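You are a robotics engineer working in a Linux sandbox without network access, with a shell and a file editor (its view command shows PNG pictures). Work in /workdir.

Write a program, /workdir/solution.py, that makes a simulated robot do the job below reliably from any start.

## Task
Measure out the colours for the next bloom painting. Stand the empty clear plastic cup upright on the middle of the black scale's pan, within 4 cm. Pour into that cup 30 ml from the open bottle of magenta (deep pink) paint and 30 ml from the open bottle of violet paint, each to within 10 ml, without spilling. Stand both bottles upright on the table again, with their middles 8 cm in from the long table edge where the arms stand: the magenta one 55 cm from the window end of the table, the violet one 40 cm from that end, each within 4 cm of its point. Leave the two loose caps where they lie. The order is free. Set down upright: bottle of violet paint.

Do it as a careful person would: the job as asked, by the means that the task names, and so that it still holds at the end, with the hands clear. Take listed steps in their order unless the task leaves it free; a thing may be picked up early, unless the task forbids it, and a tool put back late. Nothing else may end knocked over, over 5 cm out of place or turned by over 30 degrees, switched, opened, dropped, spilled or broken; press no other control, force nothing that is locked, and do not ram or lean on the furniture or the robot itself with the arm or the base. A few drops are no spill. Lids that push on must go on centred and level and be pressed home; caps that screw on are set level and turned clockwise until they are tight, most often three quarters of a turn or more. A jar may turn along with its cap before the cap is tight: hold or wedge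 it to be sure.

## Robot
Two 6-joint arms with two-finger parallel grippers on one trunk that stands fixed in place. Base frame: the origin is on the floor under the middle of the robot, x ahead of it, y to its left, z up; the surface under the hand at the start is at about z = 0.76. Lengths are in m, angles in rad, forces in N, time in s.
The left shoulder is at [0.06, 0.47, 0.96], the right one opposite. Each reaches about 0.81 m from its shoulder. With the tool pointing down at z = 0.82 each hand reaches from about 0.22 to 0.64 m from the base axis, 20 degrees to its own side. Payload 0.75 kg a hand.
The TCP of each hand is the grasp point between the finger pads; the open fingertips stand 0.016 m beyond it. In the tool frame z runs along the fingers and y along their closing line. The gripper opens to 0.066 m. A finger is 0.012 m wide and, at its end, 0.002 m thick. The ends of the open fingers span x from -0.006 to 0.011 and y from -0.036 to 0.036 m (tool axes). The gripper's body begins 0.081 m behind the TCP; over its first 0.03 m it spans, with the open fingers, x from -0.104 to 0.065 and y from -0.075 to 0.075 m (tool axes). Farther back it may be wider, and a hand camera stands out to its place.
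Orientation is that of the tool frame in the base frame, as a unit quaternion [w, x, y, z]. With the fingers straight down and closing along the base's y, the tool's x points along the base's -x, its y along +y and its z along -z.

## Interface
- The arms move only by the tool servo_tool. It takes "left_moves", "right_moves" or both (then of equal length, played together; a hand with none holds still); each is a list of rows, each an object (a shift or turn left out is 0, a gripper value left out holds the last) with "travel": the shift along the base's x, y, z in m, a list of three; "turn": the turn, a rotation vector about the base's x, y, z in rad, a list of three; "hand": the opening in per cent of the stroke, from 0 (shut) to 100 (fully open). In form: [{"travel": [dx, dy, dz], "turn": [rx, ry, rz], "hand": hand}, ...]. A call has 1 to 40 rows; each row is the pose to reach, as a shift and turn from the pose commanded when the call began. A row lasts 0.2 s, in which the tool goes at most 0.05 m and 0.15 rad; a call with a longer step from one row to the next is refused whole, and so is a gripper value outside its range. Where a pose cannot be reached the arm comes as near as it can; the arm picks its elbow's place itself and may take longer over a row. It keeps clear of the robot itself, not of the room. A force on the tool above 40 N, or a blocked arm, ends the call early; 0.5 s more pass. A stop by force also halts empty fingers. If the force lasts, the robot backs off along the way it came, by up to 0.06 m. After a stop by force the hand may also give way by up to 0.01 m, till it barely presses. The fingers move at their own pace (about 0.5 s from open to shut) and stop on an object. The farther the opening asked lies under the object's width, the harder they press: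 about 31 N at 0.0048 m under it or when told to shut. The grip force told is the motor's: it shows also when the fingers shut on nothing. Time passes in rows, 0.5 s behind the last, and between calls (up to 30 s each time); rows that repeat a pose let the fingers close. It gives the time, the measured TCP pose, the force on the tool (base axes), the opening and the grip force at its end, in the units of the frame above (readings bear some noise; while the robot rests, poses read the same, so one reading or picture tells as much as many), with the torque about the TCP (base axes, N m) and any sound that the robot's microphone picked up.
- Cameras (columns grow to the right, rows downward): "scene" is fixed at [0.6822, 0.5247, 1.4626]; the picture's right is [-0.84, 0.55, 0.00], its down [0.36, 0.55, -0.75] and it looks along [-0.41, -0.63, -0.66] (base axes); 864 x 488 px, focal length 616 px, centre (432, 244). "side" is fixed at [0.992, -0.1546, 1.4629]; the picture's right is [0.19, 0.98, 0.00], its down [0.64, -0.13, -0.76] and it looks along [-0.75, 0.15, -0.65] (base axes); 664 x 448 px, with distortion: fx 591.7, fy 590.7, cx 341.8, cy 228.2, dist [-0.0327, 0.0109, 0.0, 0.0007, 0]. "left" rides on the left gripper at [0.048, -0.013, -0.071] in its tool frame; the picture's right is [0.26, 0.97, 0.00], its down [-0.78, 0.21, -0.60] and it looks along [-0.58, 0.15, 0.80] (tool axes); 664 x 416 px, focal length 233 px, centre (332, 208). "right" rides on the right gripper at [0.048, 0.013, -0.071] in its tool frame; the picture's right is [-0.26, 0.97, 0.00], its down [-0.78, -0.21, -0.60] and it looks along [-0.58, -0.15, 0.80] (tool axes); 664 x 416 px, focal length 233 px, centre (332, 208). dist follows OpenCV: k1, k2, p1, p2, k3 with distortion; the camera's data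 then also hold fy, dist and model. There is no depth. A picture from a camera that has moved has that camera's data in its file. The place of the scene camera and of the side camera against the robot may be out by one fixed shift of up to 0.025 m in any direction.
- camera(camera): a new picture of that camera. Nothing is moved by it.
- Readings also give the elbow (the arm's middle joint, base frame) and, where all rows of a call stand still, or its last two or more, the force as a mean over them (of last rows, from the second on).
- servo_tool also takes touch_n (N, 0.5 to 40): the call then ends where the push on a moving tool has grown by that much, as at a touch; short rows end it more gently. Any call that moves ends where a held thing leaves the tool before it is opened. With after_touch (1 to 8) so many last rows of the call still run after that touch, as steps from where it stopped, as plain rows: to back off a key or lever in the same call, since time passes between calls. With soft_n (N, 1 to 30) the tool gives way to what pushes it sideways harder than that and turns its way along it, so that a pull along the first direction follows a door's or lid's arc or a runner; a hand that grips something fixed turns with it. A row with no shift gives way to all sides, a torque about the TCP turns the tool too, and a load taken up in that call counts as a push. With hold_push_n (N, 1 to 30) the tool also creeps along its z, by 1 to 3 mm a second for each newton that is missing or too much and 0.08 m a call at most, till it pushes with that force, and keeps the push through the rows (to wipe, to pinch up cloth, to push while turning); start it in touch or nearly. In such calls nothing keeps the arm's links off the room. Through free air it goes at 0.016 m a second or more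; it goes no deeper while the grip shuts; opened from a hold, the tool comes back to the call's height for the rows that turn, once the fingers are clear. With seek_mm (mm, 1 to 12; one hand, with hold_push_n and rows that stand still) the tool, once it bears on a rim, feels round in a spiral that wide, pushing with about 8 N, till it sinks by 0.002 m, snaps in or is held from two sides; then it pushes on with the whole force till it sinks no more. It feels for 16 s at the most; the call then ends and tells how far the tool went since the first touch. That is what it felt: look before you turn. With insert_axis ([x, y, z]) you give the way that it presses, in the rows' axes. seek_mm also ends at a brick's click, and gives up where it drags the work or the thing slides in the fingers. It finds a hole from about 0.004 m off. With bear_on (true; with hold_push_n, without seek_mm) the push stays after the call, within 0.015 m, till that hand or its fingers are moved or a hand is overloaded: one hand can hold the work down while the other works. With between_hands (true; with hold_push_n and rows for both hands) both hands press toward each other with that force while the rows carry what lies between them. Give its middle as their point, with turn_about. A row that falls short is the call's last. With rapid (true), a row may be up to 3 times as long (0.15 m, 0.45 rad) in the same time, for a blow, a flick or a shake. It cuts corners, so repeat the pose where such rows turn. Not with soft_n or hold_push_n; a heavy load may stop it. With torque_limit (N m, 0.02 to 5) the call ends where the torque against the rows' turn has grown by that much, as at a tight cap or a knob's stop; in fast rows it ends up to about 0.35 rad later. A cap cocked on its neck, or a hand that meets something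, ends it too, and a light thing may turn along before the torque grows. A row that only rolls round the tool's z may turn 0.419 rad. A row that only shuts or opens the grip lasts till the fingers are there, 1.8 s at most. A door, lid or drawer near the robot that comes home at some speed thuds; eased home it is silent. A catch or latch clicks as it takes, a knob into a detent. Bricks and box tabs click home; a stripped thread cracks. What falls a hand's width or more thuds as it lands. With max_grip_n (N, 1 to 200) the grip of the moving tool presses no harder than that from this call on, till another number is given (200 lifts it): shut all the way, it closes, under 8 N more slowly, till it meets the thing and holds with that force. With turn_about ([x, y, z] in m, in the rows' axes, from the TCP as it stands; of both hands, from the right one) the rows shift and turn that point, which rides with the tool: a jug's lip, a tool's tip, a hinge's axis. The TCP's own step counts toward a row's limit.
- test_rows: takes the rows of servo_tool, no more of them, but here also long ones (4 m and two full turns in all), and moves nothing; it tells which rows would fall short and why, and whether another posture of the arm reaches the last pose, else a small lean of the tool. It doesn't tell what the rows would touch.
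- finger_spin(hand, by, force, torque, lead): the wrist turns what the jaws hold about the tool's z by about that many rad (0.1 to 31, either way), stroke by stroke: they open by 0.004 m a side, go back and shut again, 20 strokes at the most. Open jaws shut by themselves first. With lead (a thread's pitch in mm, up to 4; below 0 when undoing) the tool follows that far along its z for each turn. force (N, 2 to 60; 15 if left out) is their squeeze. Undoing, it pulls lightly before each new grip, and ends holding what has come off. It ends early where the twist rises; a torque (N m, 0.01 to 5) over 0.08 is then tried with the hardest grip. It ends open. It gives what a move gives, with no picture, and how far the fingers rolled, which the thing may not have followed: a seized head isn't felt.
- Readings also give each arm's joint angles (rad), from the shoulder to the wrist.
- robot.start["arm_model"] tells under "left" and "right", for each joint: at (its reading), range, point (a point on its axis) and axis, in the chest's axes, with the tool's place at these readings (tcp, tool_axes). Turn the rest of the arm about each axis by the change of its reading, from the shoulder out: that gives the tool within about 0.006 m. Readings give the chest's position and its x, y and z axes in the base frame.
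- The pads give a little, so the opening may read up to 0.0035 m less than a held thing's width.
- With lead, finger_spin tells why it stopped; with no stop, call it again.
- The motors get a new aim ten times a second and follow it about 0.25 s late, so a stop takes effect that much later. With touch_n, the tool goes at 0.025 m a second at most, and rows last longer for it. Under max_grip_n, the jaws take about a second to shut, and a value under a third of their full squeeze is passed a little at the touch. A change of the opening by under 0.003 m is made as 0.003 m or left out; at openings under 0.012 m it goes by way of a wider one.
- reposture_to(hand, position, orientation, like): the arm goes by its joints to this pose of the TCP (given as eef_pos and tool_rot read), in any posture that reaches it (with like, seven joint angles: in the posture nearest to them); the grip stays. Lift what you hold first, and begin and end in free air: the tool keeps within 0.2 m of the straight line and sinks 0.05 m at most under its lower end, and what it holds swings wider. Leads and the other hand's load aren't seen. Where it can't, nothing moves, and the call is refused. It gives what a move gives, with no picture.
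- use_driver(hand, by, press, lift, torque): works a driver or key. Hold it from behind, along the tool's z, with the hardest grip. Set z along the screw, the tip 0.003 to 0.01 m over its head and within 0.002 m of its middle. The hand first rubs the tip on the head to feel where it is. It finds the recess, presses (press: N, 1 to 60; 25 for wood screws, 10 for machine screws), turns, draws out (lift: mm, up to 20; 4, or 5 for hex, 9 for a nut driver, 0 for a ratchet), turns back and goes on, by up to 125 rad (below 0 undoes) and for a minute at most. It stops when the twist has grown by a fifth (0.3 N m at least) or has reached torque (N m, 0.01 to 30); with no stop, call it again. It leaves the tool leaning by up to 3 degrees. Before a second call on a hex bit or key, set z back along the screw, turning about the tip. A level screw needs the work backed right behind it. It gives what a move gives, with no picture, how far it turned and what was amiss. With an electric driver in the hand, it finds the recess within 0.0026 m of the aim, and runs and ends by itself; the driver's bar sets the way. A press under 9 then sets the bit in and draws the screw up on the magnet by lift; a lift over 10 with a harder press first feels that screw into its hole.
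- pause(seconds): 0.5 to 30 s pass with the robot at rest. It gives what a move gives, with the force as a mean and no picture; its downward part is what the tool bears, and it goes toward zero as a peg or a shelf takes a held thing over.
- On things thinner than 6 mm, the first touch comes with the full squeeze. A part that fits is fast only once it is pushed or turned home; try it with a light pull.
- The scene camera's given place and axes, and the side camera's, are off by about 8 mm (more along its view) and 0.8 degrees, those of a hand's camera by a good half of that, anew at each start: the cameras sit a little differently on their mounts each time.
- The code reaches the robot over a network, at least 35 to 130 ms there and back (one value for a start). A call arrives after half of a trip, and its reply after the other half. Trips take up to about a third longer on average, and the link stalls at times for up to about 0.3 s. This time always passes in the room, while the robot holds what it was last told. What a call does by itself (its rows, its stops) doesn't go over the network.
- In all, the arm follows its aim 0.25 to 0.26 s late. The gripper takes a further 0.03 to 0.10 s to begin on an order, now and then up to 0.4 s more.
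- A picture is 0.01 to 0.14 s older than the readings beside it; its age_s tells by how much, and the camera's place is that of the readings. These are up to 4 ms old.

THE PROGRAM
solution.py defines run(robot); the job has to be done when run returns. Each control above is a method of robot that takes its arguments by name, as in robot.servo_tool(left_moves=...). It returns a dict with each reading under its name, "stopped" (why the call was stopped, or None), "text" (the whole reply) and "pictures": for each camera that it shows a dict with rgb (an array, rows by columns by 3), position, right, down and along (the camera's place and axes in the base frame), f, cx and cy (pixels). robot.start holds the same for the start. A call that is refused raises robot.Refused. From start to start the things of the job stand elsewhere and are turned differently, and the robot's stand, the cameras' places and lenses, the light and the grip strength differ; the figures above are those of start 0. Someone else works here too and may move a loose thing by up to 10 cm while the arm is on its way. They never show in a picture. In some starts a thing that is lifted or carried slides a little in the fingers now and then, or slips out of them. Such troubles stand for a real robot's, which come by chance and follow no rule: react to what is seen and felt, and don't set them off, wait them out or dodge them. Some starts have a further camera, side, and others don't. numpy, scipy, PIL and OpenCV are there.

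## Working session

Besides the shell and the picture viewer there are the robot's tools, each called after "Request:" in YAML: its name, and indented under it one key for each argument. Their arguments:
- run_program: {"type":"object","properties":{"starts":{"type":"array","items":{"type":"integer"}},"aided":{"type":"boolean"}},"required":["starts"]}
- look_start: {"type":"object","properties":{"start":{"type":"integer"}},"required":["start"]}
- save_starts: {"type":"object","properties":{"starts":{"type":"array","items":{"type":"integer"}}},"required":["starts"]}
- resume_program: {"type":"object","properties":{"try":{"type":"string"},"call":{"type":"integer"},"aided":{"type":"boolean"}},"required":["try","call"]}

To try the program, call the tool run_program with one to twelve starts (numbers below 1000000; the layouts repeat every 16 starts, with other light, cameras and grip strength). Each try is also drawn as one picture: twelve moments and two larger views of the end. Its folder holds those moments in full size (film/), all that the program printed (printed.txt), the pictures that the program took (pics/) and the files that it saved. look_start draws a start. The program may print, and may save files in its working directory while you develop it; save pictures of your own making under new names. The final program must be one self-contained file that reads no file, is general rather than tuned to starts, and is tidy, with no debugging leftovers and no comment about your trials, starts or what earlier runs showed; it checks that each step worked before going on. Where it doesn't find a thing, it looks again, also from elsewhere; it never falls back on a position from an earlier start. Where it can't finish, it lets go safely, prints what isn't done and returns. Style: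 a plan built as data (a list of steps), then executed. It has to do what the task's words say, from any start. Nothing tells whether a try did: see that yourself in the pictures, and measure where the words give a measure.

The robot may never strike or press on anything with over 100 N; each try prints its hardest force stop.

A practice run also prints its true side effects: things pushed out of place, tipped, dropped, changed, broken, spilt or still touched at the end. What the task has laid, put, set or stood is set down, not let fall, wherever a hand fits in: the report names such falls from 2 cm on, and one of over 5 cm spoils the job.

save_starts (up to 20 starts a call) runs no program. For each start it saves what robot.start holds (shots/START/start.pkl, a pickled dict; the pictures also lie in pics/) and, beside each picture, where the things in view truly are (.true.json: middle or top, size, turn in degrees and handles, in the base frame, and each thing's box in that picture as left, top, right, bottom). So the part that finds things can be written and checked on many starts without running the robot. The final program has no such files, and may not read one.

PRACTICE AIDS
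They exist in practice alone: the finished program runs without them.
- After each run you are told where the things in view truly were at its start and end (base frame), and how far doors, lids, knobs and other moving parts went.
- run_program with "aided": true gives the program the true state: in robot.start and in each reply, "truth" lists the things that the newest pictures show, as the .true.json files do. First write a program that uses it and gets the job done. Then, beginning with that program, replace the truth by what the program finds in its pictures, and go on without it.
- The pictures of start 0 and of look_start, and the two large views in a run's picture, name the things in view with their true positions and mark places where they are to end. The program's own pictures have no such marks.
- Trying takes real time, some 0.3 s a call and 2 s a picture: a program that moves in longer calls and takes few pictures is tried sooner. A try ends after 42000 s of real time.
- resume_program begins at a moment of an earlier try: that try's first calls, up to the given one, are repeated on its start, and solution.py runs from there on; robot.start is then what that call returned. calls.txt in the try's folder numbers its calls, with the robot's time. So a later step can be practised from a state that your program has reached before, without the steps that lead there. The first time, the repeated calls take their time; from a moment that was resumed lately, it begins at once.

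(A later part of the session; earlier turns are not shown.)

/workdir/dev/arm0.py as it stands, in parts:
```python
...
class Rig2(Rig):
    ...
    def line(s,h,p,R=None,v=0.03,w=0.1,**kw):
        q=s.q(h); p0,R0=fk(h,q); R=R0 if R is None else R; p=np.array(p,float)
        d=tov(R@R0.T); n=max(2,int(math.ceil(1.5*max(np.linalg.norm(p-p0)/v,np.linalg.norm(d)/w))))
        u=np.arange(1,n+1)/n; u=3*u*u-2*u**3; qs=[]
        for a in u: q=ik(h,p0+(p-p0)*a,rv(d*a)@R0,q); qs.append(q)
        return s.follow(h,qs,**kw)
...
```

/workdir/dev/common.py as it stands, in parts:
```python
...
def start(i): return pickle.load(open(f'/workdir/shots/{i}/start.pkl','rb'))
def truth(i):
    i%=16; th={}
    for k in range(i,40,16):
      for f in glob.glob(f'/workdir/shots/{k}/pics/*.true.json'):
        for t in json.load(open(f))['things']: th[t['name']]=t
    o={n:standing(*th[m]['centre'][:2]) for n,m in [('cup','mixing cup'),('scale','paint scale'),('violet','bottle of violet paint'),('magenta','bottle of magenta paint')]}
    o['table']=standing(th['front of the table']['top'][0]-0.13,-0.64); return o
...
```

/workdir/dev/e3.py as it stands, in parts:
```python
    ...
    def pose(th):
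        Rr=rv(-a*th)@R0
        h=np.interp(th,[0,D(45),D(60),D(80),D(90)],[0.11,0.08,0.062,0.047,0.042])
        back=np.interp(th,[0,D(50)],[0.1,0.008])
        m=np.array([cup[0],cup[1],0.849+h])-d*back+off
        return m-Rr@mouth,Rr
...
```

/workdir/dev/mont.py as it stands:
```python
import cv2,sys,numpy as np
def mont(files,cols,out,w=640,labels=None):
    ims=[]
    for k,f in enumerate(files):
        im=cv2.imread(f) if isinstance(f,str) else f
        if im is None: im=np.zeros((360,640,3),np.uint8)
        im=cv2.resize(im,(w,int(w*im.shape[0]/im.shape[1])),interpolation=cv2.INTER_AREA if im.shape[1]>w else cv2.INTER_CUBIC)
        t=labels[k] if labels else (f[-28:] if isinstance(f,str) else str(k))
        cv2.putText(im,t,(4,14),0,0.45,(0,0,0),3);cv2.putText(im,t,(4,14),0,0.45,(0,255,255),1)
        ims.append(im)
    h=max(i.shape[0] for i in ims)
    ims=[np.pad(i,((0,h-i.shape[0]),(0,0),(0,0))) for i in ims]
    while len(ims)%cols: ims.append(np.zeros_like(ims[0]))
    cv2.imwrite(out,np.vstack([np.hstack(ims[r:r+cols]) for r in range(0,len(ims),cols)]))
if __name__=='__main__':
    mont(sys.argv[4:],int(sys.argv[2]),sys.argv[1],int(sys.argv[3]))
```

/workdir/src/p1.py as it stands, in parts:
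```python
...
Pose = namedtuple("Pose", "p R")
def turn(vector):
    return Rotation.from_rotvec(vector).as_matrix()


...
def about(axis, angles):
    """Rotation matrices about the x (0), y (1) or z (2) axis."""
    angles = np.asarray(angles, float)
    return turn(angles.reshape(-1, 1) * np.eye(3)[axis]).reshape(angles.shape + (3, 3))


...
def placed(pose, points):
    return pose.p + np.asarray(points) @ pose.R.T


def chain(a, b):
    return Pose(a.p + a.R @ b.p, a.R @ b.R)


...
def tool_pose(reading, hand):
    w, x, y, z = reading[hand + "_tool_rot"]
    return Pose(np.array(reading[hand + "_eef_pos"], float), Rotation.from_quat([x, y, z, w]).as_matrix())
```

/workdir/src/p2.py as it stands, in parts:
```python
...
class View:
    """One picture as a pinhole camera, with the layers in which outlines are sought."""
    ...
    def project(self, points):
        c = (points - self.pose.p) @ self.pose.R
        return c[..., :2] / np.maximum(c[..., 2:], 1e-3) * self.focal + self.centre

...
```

View /workdir/dev/m1.png

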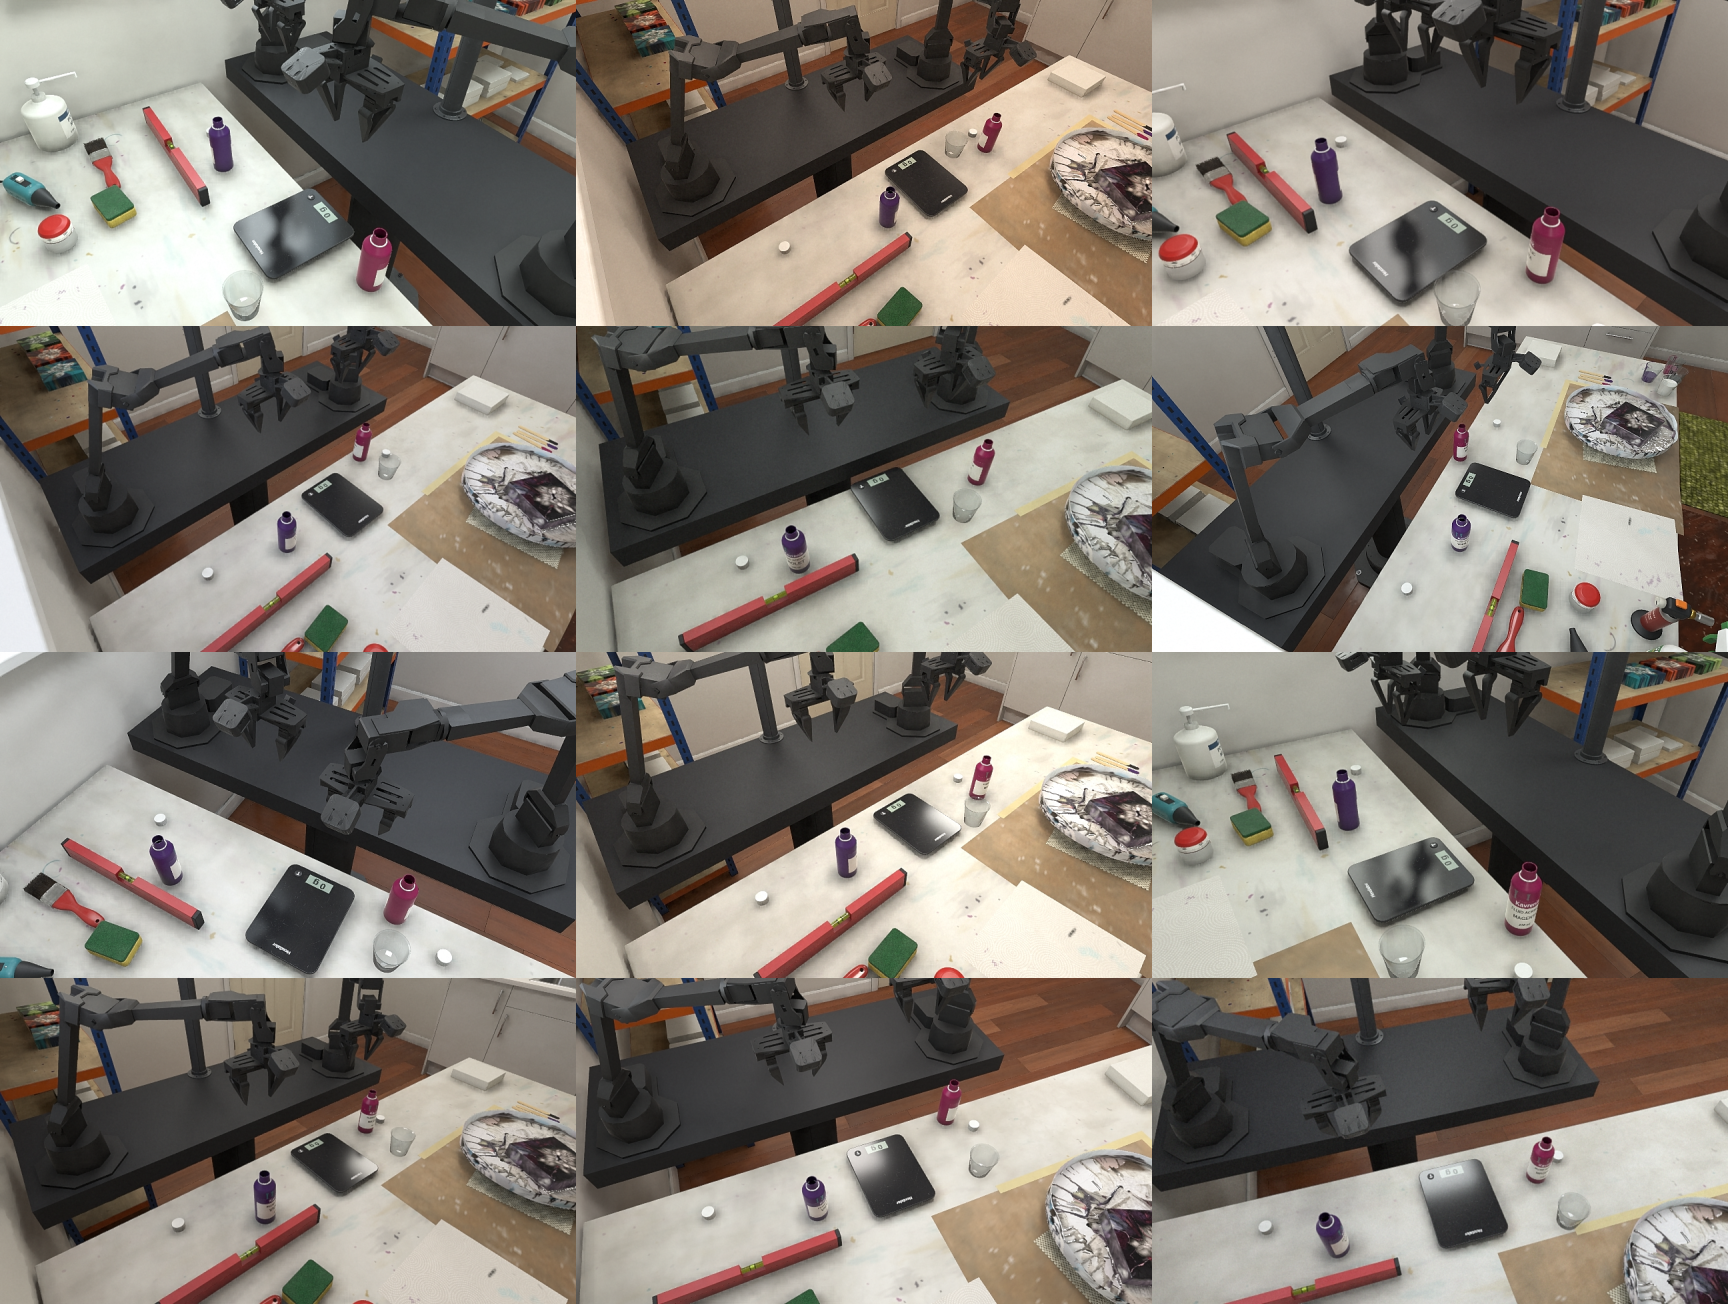

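```bash
cd /workdir; python3 - <<'E'
exec(open('dev/common.py').read())
for i in range(16):
    t=truth(i)
    print(i,'edge',t['table'].p[0].round(2),{k:np.round(t[k].p[:2],3).tolist() for k in('scale','cup','violet','magenta')})
th={}
for f in glob.glob('shots/0/pics/*.true.json'):
    for t in json.load(open(f))['things']: th[t['name']]=t
for k,v in th.items(): print(v)
s=start(0); print(s.keys()); print(s['text'])
E
```

```text
0 edge 0.26 {'scale': [0.352, 0.07], 'cup': [0.525, 0.169], 'violet': [0.381, -0.213], 'magenta': [0.292, 0.25]}
1 edge 0.26 {'scale': [0.41, 0.109], 'cup': [0.371, 0.276], 'violet': [0.446, -0.071], 'magenta': [0.42, 0.384]}
2 edge 0.21 {'scale': [0.389, 0.07], 'cup': [0.438, 0.222], 'violet': [0.432, -0.181], 'magenta': [0.263, 0.259]}
3 edge 0.26 {'scale': [0.41, 0.103], 'cup': [0.416, 0.318], 'violet': [0.415, -0.127], 'magenta': [0.296, 0.318]}
4 edge 0.21 {'scale': [0.315, 0.07], 'cup': [0.438, 0.212], 'violet': [0.367, -0.23], 'magenta': [0.352, 0.333]}
5 edge 0.26 {'scale': [0.448, 0.07], 'cup': [0.502, 0.252], 'violet': [0.425, -0.163], 'magenta': [0.285, 0.171]}
6 edge 0.26 {'scale': [0.41, 0.101], 'cup': [0.411, 0.298], 'violet': [0.468, -0.217], 'magenta': [0.302, 0.279]}
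7 edge 0.26 {'scale': [0.41, 0.127], 'cup': [0.513, 0.265], 'violet': [0.413, -0.137], 'magenta': [0.445, 0.38]}
8 edge 0.26 {'scale': [0.41, 0.113], 'cup': [0.515, 0.292], 'violet': [0.455, -0.126], 'magenta': [0.289, 0.314]}
9 edge 0.26 {'scale': [0.41, 0.11], 'cup': [0.494, 0.313], 'violet': [0.45, -0.166], 'magenta': [0.352, 0.32]}
10 edge 0.26 {'scale': [0.41, 0.106], 'cup': [0.483, 0.334], 'violet': [0.442, -0.101], 'magenta': [0.292, 0.341]}
11 edge 0.26 {'scale': [0.41, 0.114], 'cup': [0.525, 0.343], 'violet': [0.444, -0.192], 'magenta': [0.386, 0.324]}
12 edge 0.26 {'scale': [0.445, 0.07], 'cup': [0.484, 0.293], 'violet': [0.443, -0.103], 'magenta': [0.379, 0.228]}
13 edge 0.26 {'scale': [0.368, 0.07], 'cup': [0.458, 0.366], 'violet': [0.384, -0.167], 'magenta': [0.338, 0.257]}
14 edge 0.26 {'scale': [0.41, 0.103], 'cup': [0.487, 0.401], 'violet': [0.397, -0.176], 'magenta': [0.482, 0.271]}
15 edge 0.26 {'scale': [0.41, 0.038], 'cup': [0.471, 0.309], 'violet': [0.366, -0.165], 'magenta': [0.367, 0.274]}
{'name': 'mixing cup', 'centre': [0.525, 0.169, 0.796], 'size': [0.073, 0.071, 0.071], 'yaw': 78.0, 'tilt': 0, 'foot_top_z': [0.76, 0.831], 'box': [280, 177, 320, 223]}
{'name': 'paint scale pan', 'top': [0.37, 0.07, 0.778], 'size': [0.146, 0.14], 'yaw': -90.0}
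{'name': 'bottle of magenta paint', 'centre': [0.292, 0.25, 0.834], 'size': [0.052, 0.052, 0.148], 'yaw': -90.0, 'tilt': 0, 'foot_top_z': [0.76, 0.908], 'box': [369, 59, 426, 115]}
{'name': 'front of the table', 'top': [0.39, -0.17, 0.76], 'size': [0.4, 0.2], 'yaw': -90.0}
{'name': 'bottle of violet paint', 'centre': [0.381, -0.213, 0.834], 'size': [0.052, 0.052, 0.148], 'yaw': -14.0, 'tilt': 0, 'foot_top_z': [0.76, 0.908], 'box': [0, 17, 84, 73]}
{'name': 'paint scale', 'centre': [0.352, 0.07, 0.769], 'size': [0.17, 0.22, 0.018], 'yaw': -90.0, 'tilt': 0, 'foot_top_z': [0.76, 0.778], 'box': [202, 0, 333, 160]}
{'name': 'paint scale tare button', 'centre': [0.266, 0.015, 0.779], 'handles': [[0.266, 0.015, 0.781]], 'moves': 'slides', 'axis': [0.0, 0.0, -1.0], 'now': -0.0, 'shut_open': [0.0, 0.002], 'box': [219, 0, 233, 8]}
{'name': 'lid', 'centre': [0.35, -0.35, 0.769], 'size': [0.03, 0.03, 0.018], 'yaw': -90.0, 'tilt': 0, 'foot_top_z': [0.76, 0.778]}
{'name': 'spirit level', 'centre': [0.477, -0.31, 0.786], 'size': [0.4, 0.022, 0.052], 'yaw': -90.0, 'tilt': 0, 'foot_top_z': [0.76, 0.812], 'box': [0, 82, 153, 144]}
dict_keys(['stopped', 'text', 'time_s', 'left_eef_pos', 'left_tool_rot', 'left_force', 'left_moment', 'left_opening', 'left_grip_force', 'left_joint angles', 'left_elbow', 'right_eef_pos', 'right_tool_rot', 'right_force', 'right_moment', 'right_opening', 'right_grip_force', 'right_joint angles', 'right_elbow', 'chest position', 'chest axes', 'pictures', 'arm_model'])
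time_s: 0.0
left_eef_pos: [0.3142, 0.1642, 1.0999]
left_tool_rot: [-0.004, 0.001, 1.0, 0.005]
left_force: [-0.3, -0.3, -0.1]
left_moment: [-0.02, 0.0, 0.02]
left_opening: 0.066
left_grip_force: 0.0
left_joint angles: [0.878, 0.152, 0.0, 1.243, 0.0, 1.759, 0.874]
left_elbow: [0.1269, 0.39, 1.2471]
right_eef_pos: [0.2601, -0.1289, 1.1032]
right_tool_rot: [-0.003, 0.0, 1.0, -0.005]
right_force: [0.0, 0.6, -0.6]
right_moment: [0.0, -0.01, 0.0]
right_opening: 0.066
right_grip_force: 0.0
right_joint angles: [1.04, 0.147, 0.0, 1.239, 0.0, 1.766, 1.038]
right_elbow: [0.1119, -0.381, 1.248]
chest position: [0.0, -0.0002, 0.96]
chest axes: [[1.0, -0.0002, 0.0], [0.0002, 1.0, 0.0], [0.0, 0.0, 1.0]]
```

```bash
cd /workdir; ls runs/006_start0/pics | grep png | tr '\n' ' '; cat dev/mont.py; f=$(ls runs/006_start0/pics/*_left.png | sed -n 20p); s=$(ls runs/006_start0/pics/*_scene.png | sed -n 4p); d=$(ls runs/006_start0/pics/*_side.png | tail -1); r=$(ls runs/006_start0/pics/*_right.png | tail -1); python3 dev/mont.py dev/m2.png 2 860 $f $s $d $r
```

```text
035_left.png 036_scene.png 038_right.png 039_scene.png 043_left.png 045_left.png 047_left.png 049_left.png 052_left.png 054_left.png 056_left.png 058_left.png 061_left.png 063_left.png 065_left.png 067_left.png 070_left.png 072_left.png 074_left.png 075_right.png 076_scene.png 077_side.png 079_left.png 081_left.png 083_left.png 086_left.png 088_left.png 090_left.png 092_left.png 095_left.png 097_left.png 098_right.png 099_scene.png 100_side.png 102_left.png 104_left.png 106_left.png 109_left.png 111_left.png 113_left.png 114_scene.png import cv2,sys,numpy as np
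def mont(files,cols,out,w=640,labels=None):
    ims=[]
    for k,f in enumerate(files):
        im=cv2.imread(f) if isinstance(f,str) else f
        if im is None: im=np.zeros((360,640,3),np.uint8)
        im=cv2.resize(im,(w,int(w*im.shape[0]/im.shape[1])),interpolation=cv2.INTER_AREA if im.shape[1]>w else cv2.INTER_CUBIC)
        t=labels[k] if labels else (f[-28:] if isinstance(f,str) else str(k))
        cv2.putText(im,t,(4,14),0,0.45,(0,0,0),3);cv2.putText(im,t,(4,14),0,0.45,(0,255,255),1)
        ims.append(im)
    h=max(i.shape[0] for i in ims)
    ims=[np.pad(i,((0,h-i.shape[0]),(0,0),(0,0))) for i in ims]
    while len(ims)%cols: ims.append(np.zeros_like(ims[0]))
    cv2.imwrite(out,np.vstack([np.hstack(ims[r:r+cols]) for r in range(0,len(ims),cols)]))
if __name__=='__main__':
    mont(sys.argv[4:],int(sys.argv[2]),sys.argv[1],int(sys.argv[3]))
```

View /workdir/dev/m2.png

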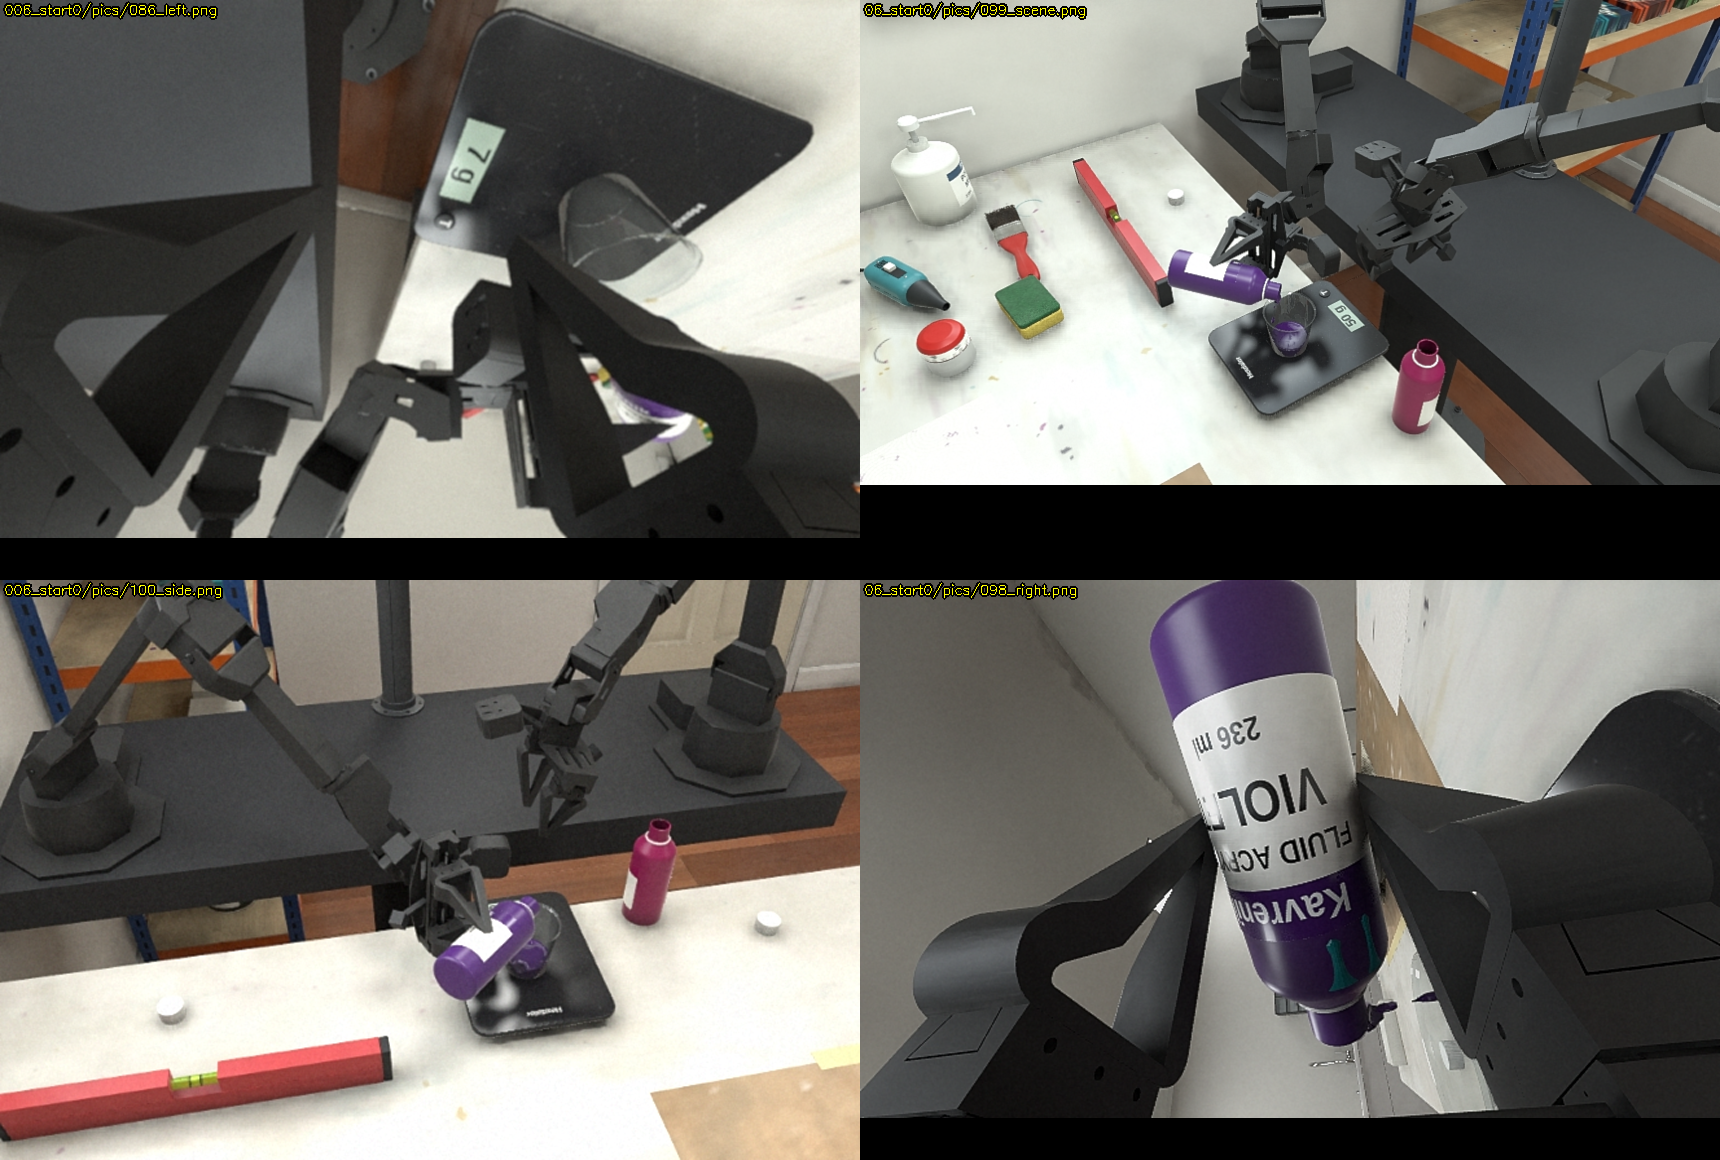

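```bash
cd /workdir; cat > dev/t4.py <<'E'
exec(open('/workdir/dev/common.py').read())
def top(v,x0,x1,y0,y1,res=0.002,z=TABLE_Z):
    X,Y=np.meshgrid(np.arange(x0,x1,res),np.arange(y0,y1,res),indexing='ij')
    P=np.stack([X,Y,X*0+z],-1); u=v.project(P).astype(np.float32)
    return cv2.remap(v.rgb[:,:,::-1].copy(),np.clip(u,-5,3000),None,cv2.INTER_LINEAR)
ims=[];lab=[]
for i in map(int,sys.argv[1:]):
    s=start(i)
    for c in('scene','side','right','left'):
        im=top(View(c,s['pictures'][c]),0.05,0.75,-0.85,0.0); ims.append(im); lab.append(f'{i} {c}')
mont(ims,4,'dev/m1.png',425,lab)
E
python3 dev/t4.py 0 1 4 7 19
```

```text
(no output)
```

View /workdir/dev/m1.png

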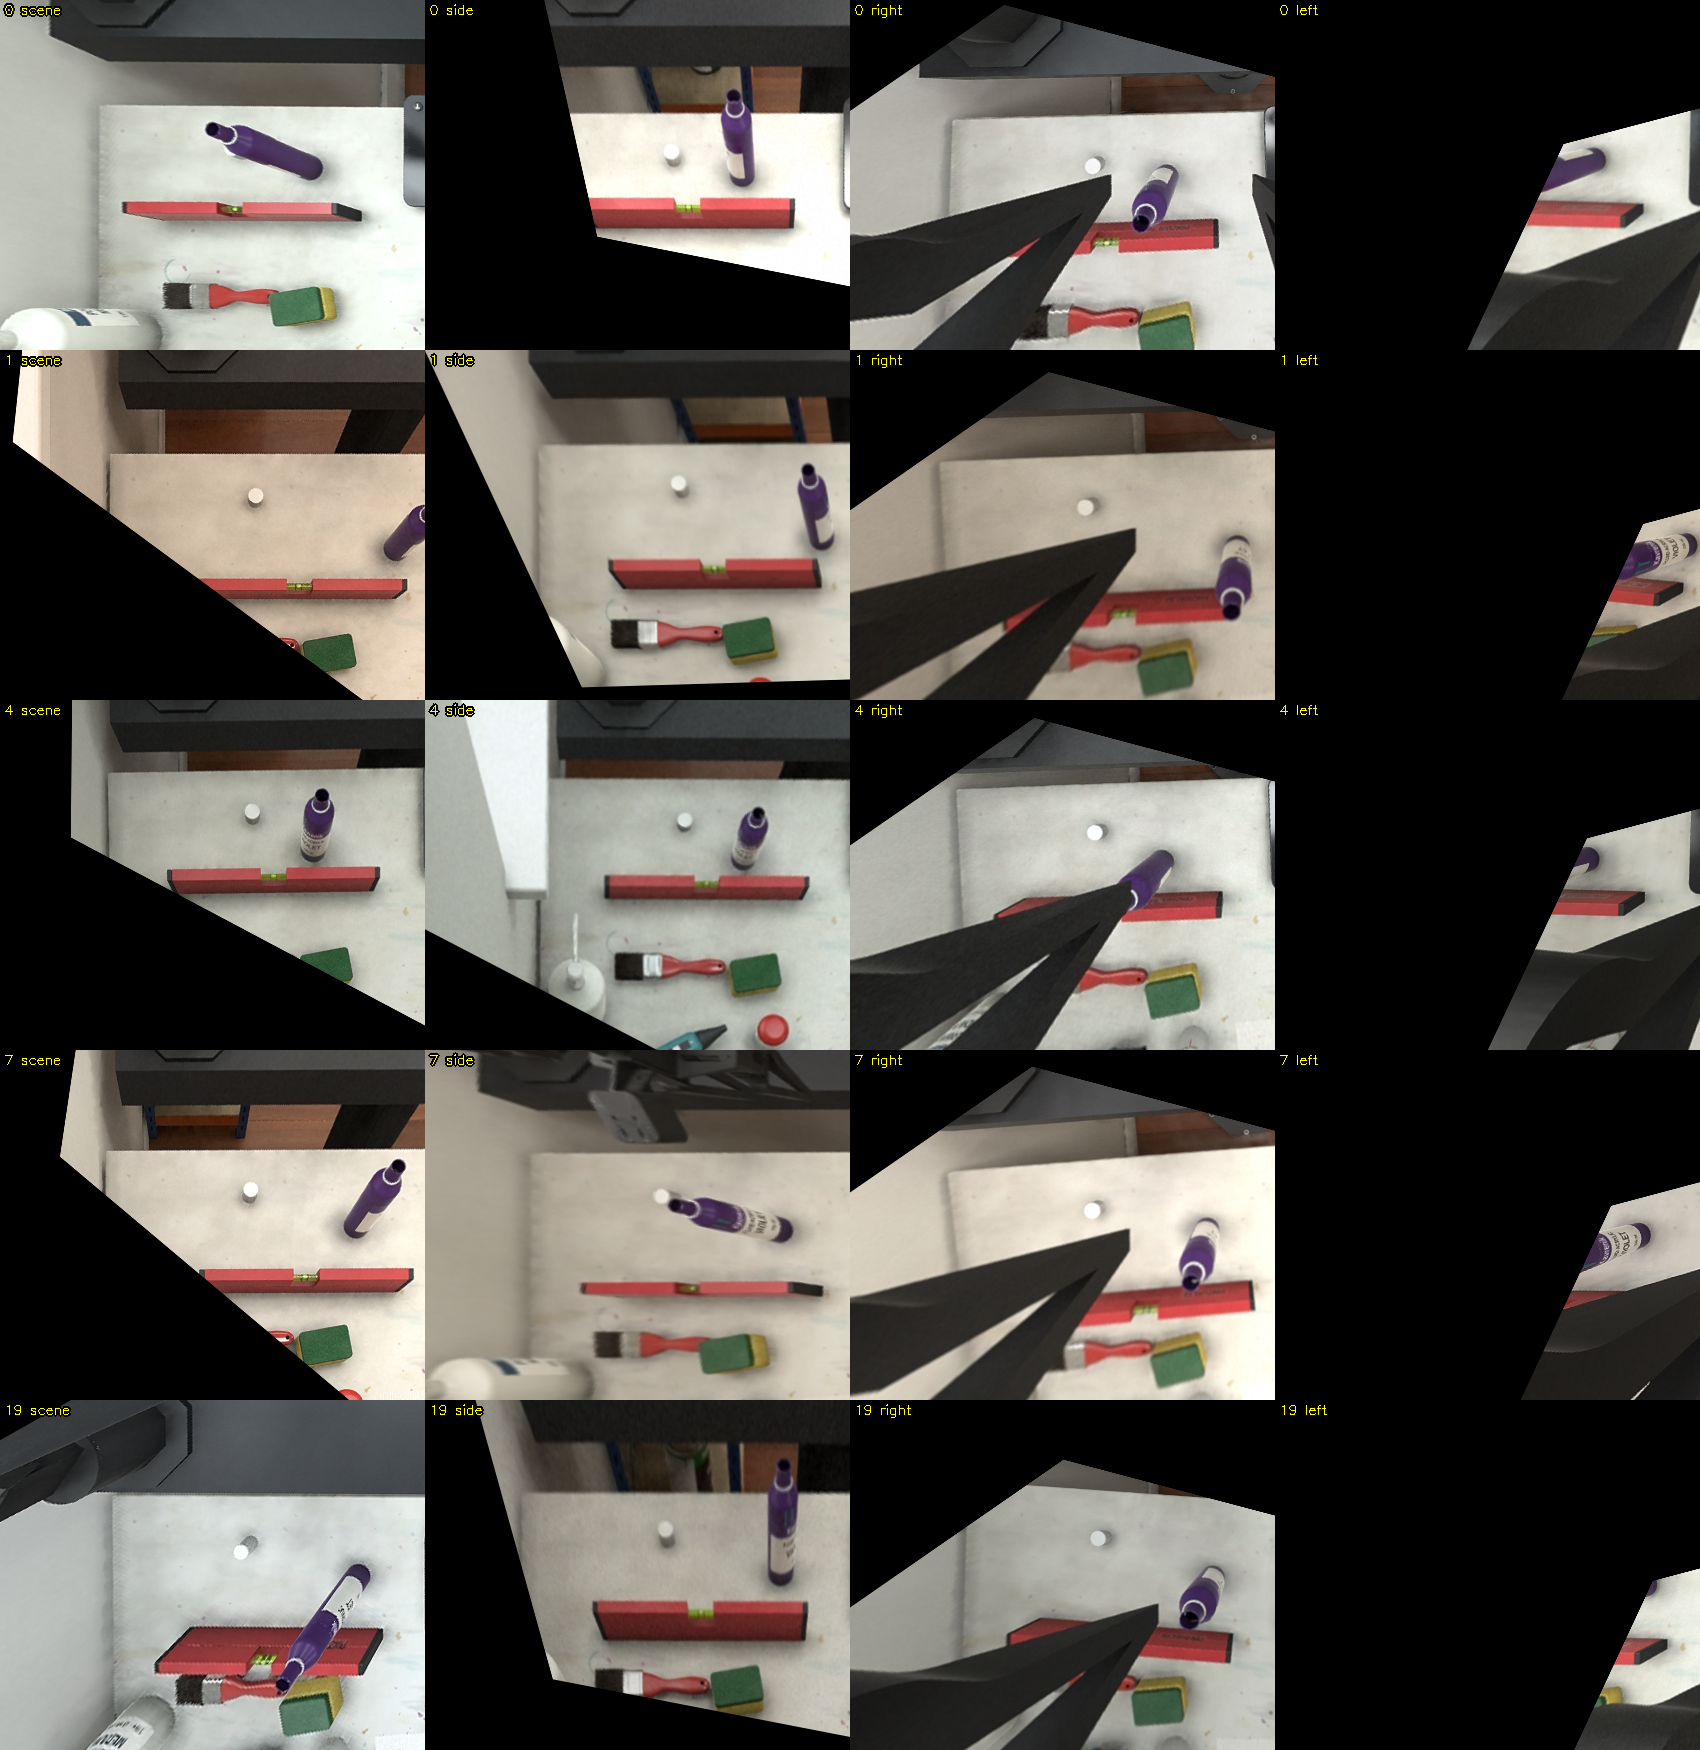

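```bash
cd /workdir; cat > dev/t5.py <<'E'
exec(open('/workdir/dev/common.py').read())
out=[];lab=[]
def finger(w,sg):
    P=np.array([[.010,w-.001,.017],[-.003,w-.001,.017],[.010,w+.003,.017],[.018,w+.022,-.025],[.031,w+.030,-.040],[.034,w+.045,-.05],[.03,w+.002,-.055],[-.022,w-.002,-.045],[-.02,w+.04,-.045]])
    return P*[1,sg,1]
seen=set()
for run in('002','003','004','005','006'):
  try: L=pickle.load(open(f'runs/{run}_start0/log.pkl','rb'))
  except: continue
  last=None
  for e in L:
    if 'left_eef_pos' in e: last=e
    for h in('left','right'):
      if h in e['pictures'] and last:
        key=(h,round(last[h+'_opening'],2))
        if key in seen: continue
        seen.add(key)
        p=dict(e['pictures'][h]); p['rgb']=cv2.imdecode(p['png'],1)[:,:,::-1]
        v=View(h,p); t=tool_pose(last,h); im=p['rgb'][:,:,::-1].copy()
        im=(255*(im/255.)**.6).astype(np.uint8)
        for sg in(-1,1):
            u=v.project(placed(t,finger(last[h+'_opening']/2,sg)))
            cv2.polylines(im,[cv2.convexHull(u.astype(np.int32))],True,(0,255,0))
        out.append(im); lab.append(str(key))
mont(out,2,'dev/m1.png',664,lab)
for i in range(40):
    s=start(i)
    if i<3 or abs(np.array(s['chest position'])-[0,0,.96]).max()>.001: print(i,s['chest position'])
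E
python3 dev/t5.py
```

```text
0 [0.0, -0.0002, 0.96]
1 [-0.0001, 0.0001, 0.9598]
2 [0.0002, 0.0, 0.96]
```

View /workdir/dev/m1.png

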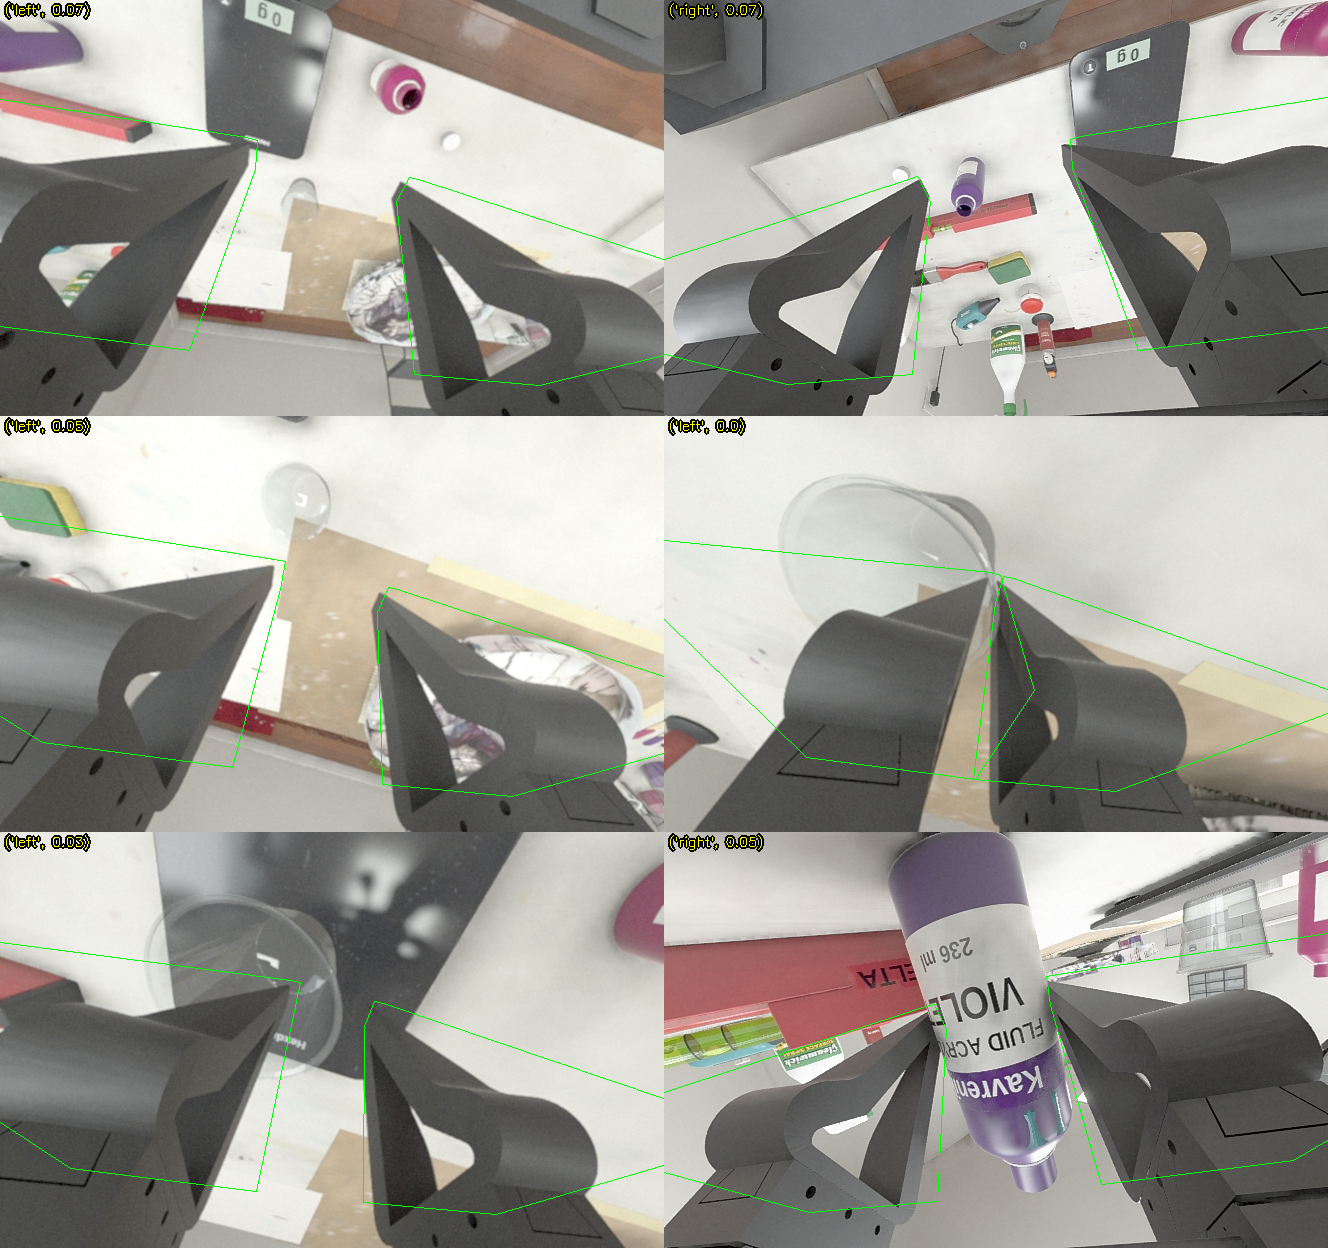

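```bash
cd /workdir; python3 - <<'E'
import re
s=open('src/p1.py').read()
s=s.replace('''    angles = np.asarray(angles, float)
    return turn(angles.reshape(-1, 1) * np.eye(3)[axis]).reshape(angles.shape + (3, 3))
''','''    i, j = (axis + 1) % 3, (axis + 2) % 3
    R = np.zeros(np.shape(angles) + (3, 3))
    R[..., axis, axis] = 1
    R[..., i, i] = R[..., j, j] = np.cos(angles)
    R[..., j, i] = np.sin(angles)
    R[..., i, j] = -R[..., j, i]
    return R
''')
s=s.replace('''    return Pose(a.p + a.R @ b.p, a.R @ b.R)''','''    return Pose(a.p + (a.R @ b.p[..., None])[..., 0], a.R @ b.R)''')
open('src/p1.py','w').write(s)
E
cat > src/p15.py <<'E'


# -------------------------------------------------------- the robot's build

SIDE = {"left": -1, "right": 1}
UPPER_ARM, FOREARM, HAND = math.hypot(0.3, 0.06), 0.3, 0.2
UPPER_ARM_SLANT = math.atan2(0.3, 0.06)
WRIST_TO_TOOL = np.array([[0, 0, 1.0], [0, 1, 0], [-1, 0, 0]])
JOINT_LOW = np.array([-3.05, -1.815, 0.035, -3.05, -1.83, -3.05])
JOINT_HIGH = np.array([3.05, 1.222, 3.107, 3.05, 2.0, 3.05])
FULL_OPENING = 0.066
PLATFORM_TOP, PLATFORM_FRONT = 0.833, 0.165          # the plate that the arms are bolted to
ROBOT_POSTS = np.array([[0.06, 0.47, 0.075, 1.0], [0.06, -0.47, 0.075, 1.0], [0.0, 0.0, 0.03, 2.0]])   # x, y, radius, top

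# In the tool frame; y is counted from the finger's pad. Spheres are x, y, z and radius.
FINGER_HULL = np.array([[0.010, -0.001, 0.018], [-0.003, -0.001, 0.018], [0.010, 0.002, 0.018], [0.017, 0.034, -0.028],
                        [0.019, 0.036, -0.040], [0.012, 0.045, -0.066], [-0.02, 0.045, -0.075], [-0.03, -0.002, -0.06]])
FINGER_SPHERES = np.array([[0.003, 0.004, 0.008, 0.009], [0, 0.008, -0.012, 0.013], [0, 0.017, -0.035, 0.02], [0, 0.018, -0.062, 0.024]])
BODY_SPHERES = np.array([[0, 0.052, -0.096, 0.025], [0, -0.052, -0.096, 0.025], [0, 0, -0.1, 0.035], [0.047, 0, -0.085, 0.02],
                         [-0.078, 0, -0.1, 0.032], [-0.045, 0, -0.125, 0.028], [0, 0, -0.145, 0.038], [0, 0, -0.2, 0.042]])


def shoulder(hand):
    return np.array([0.06, -0.47 * SIDE[hand], 0.96])


def skeleton(hand, joints):
    """The elbow, the wrist and the tool's pose for one or many sets of joint angles."""
    q, side = np.moveaxis(joints, -1, 0), SIDE[hand]
    heading = about(2, side * q[0])
    forearm = heading @ about(1, q[1] + q[2] - math.pi / 2)
    elbow = shoulder(hand) + UPPER_ARM * (heading @ about(1, q[1] - UPPER_ARM_SLANT))[..., 0]
    wrist = elbow + FOREARM * forearm[..., 0]
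    R = forearm @ about(0, side * q[3]) @ about(1, q[4]) @ about(0, side * q[5]) @ WRIST_TO_TOOL
    return elbow, wrist, Pose(wrist + HAND * R[..., 2], R)


def forward(hand, joints):
    return skeleton(hand, joints)[2]


def backward(hand, pose, bend):
    """Joint angles for one or many tool poses, with the wrist bent to the side of bend's sign; NaN out of reach."""
    side, bend = SIDE[hand], np.sign(bend)
    x, y, z = np.moveaxis(pose.p - HAND * pose.R[..., 2] - shoulder(hand), -1, 0)
    heading, out = np.arctan2(y, x), np.hypot(x, y)
    span = np.hypot(out, z)
    with np.errstate(invalid="ignore"):
        upper = np.arctan2(z, out) + np.arccos((UPPER_ARM ** 2 + span ** 2 - FOREARM ** 2) / (2 * UPPER_ARM * span))
    lower = np.arctan2(z - UPPER_ARM * np.sin(upper), out - UPPER_ARM * np.cos(upper))
    M = about(1, lower) @ about(2, -heading) @ pose.R @ WRIST_TO_TOOL.T
    lift = UPPER_ARM_SLANT - upper
    return np.stack([side * heading, lift, math.pi / 2 - lower - lift,
                     side * np.arctan2(bend * M[..., 1, 0], -bend * M[..., 2, 0]),
                     bend * np.arccos(np.clip(M[..., 0, 0], -1, 1)),
                     side * np.arctan2(bend * M[..., 0, 1], bend * M[..., 0, 2])], axis=-1)


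def both_fingers(points, opening):
    """A finger's points or spheres, for either finger at this opening."""
    pair = [points.copy(), points.copy()]
    for finger, side in zip(pair, (-1, 1)):
        finger[:, 1] = side * (points[:, 1] + opening / 2)
    return pair


def moved_spheres(pose, spheres):
    centres = pose.p[..., None, :] + spheres[:, :3] @ np.swapaxes(pose.R, -1, -2)
    return np.concatenate([centres, np.broadcast_to(spheres[:, 3:], centres.shape[:-1] + (1,))], axis=-1)


def link_spheres(start, end, radii):
    share = np.linspace(0, 1, len(radii), endpoint=False)[:, None]
    centres = start[..., None, :] + share * (end - start)[..., None, :]
    return np.concatenate([centres, np.broadcast_to(np.array(radii)[:, None], centres.shape[:-1] + (1,))], axis=-1)


def arm_spheres(hand, joints, opening):
    """Spheres that wrap the forearm and the hand, the fingers first."""
    elbow, wrist, tool = skeleton(hand, joints)
    on_hand = np.vstack(both_fingers(FINGER_SPHERES, opening) + [BODY_SPHERES])
    return np.concatenate([moved_spheres(tool, on_hand), link_spheres(elbow, wrist, [0.055, 0.04, 0.035, 0.04, 0.04, 0.038])], axis=-2)


def whole_arm_spheres(hand, joints, opening):
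    upper = link_spheres(shoulder(hand), skeleton(hand, joints)[0], [0.07, 0.04, 0.035, 0.035, 0.035, 0.04])
    return np.vstack([arm_spheres(hand, joints, opening), upper])


def joints_of(reading, hand):
    return np.delete(np.array(reading[hand + "_joint angles"], float), 2)
E
sed -i '/^PLATFORM_TOP, PLATFORM_FRONT = 0.833, 0.185/,+1d' src/p2.py
cat > dev/t5.py <<'E'
exec(open('/workdir/dev/common.py').read())
out=[];lab=[]
seen=set(); fixed=[]
for run in('002','003','004','005','006'):
  try: L=pickle.load(open(f'runs/{run}_start0/log.pkl','rb'))
  except: continue
  last=None
  for e in L:
    if 'left_eef_pos' in e: last=e
    for h in e['pictures']:
        if not last: continue
        p=dict(e['pictures'][h]); p['rgb']=cv2.imdecode(p['png'],1)[:,:,::-1]
        v=View(h,p); im=(255*(v.rgb[:,:,::-1]/255.)**.6).astype(np.uint8)
        if h in SIDE:
          key=(h,round(last[h+'_opening'],2))
          if key in seen or key[1] in(.03,.05): continue
          seen.add(key); t=tool_pose(last,h)
          for f in both_fingers(FINGER_HULL,last[h+'_opening']):
            cv2.polylines(im,[cv2.convexHull(v.project(placed(t,f)).astype(np.int32))],True,(0,255,0))
          out.append(im); lab.append(str(key))
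        else:
          for a in SIDE:
            for s in whole_arm_spheres(a,joints_of(last,a),last[a+'_opening']):
              cv2.circle(im,tuple(v.project(s[:3]).astype(int)),int(s[3]*v.focal[0]/((s[:3]-v.pose.p)@v.pose.R[:,2])),(0,255,0))
          for z in(PLATFORM_TOP,PLATFORM_TOP-.04):
            u=v.project(np.array([[PLATFORM_FRONT,-.5,z],[PLATFORM_FRONT,.5,z]])).astype(int); cv2.line(im,tuple(u[0]),tuple(u[1]),(0,0,255))
          fixed.append(im)
mont(out[:3]+fixed[-4:-1],2,'dev/m1.png',860)
for i in range(40):
    s=start(i)
    for h in SIDE:
        q=joints_of(s,h); t=tool_pose(s,h); f=forward(h,q)
        assert abs(f.p-t.p).max()<.002 and abs(backward(h,f,q[4])-q).max()<1e-6,(i,h)
E
python3 dev/t5.py
```

```text
(no output)
```

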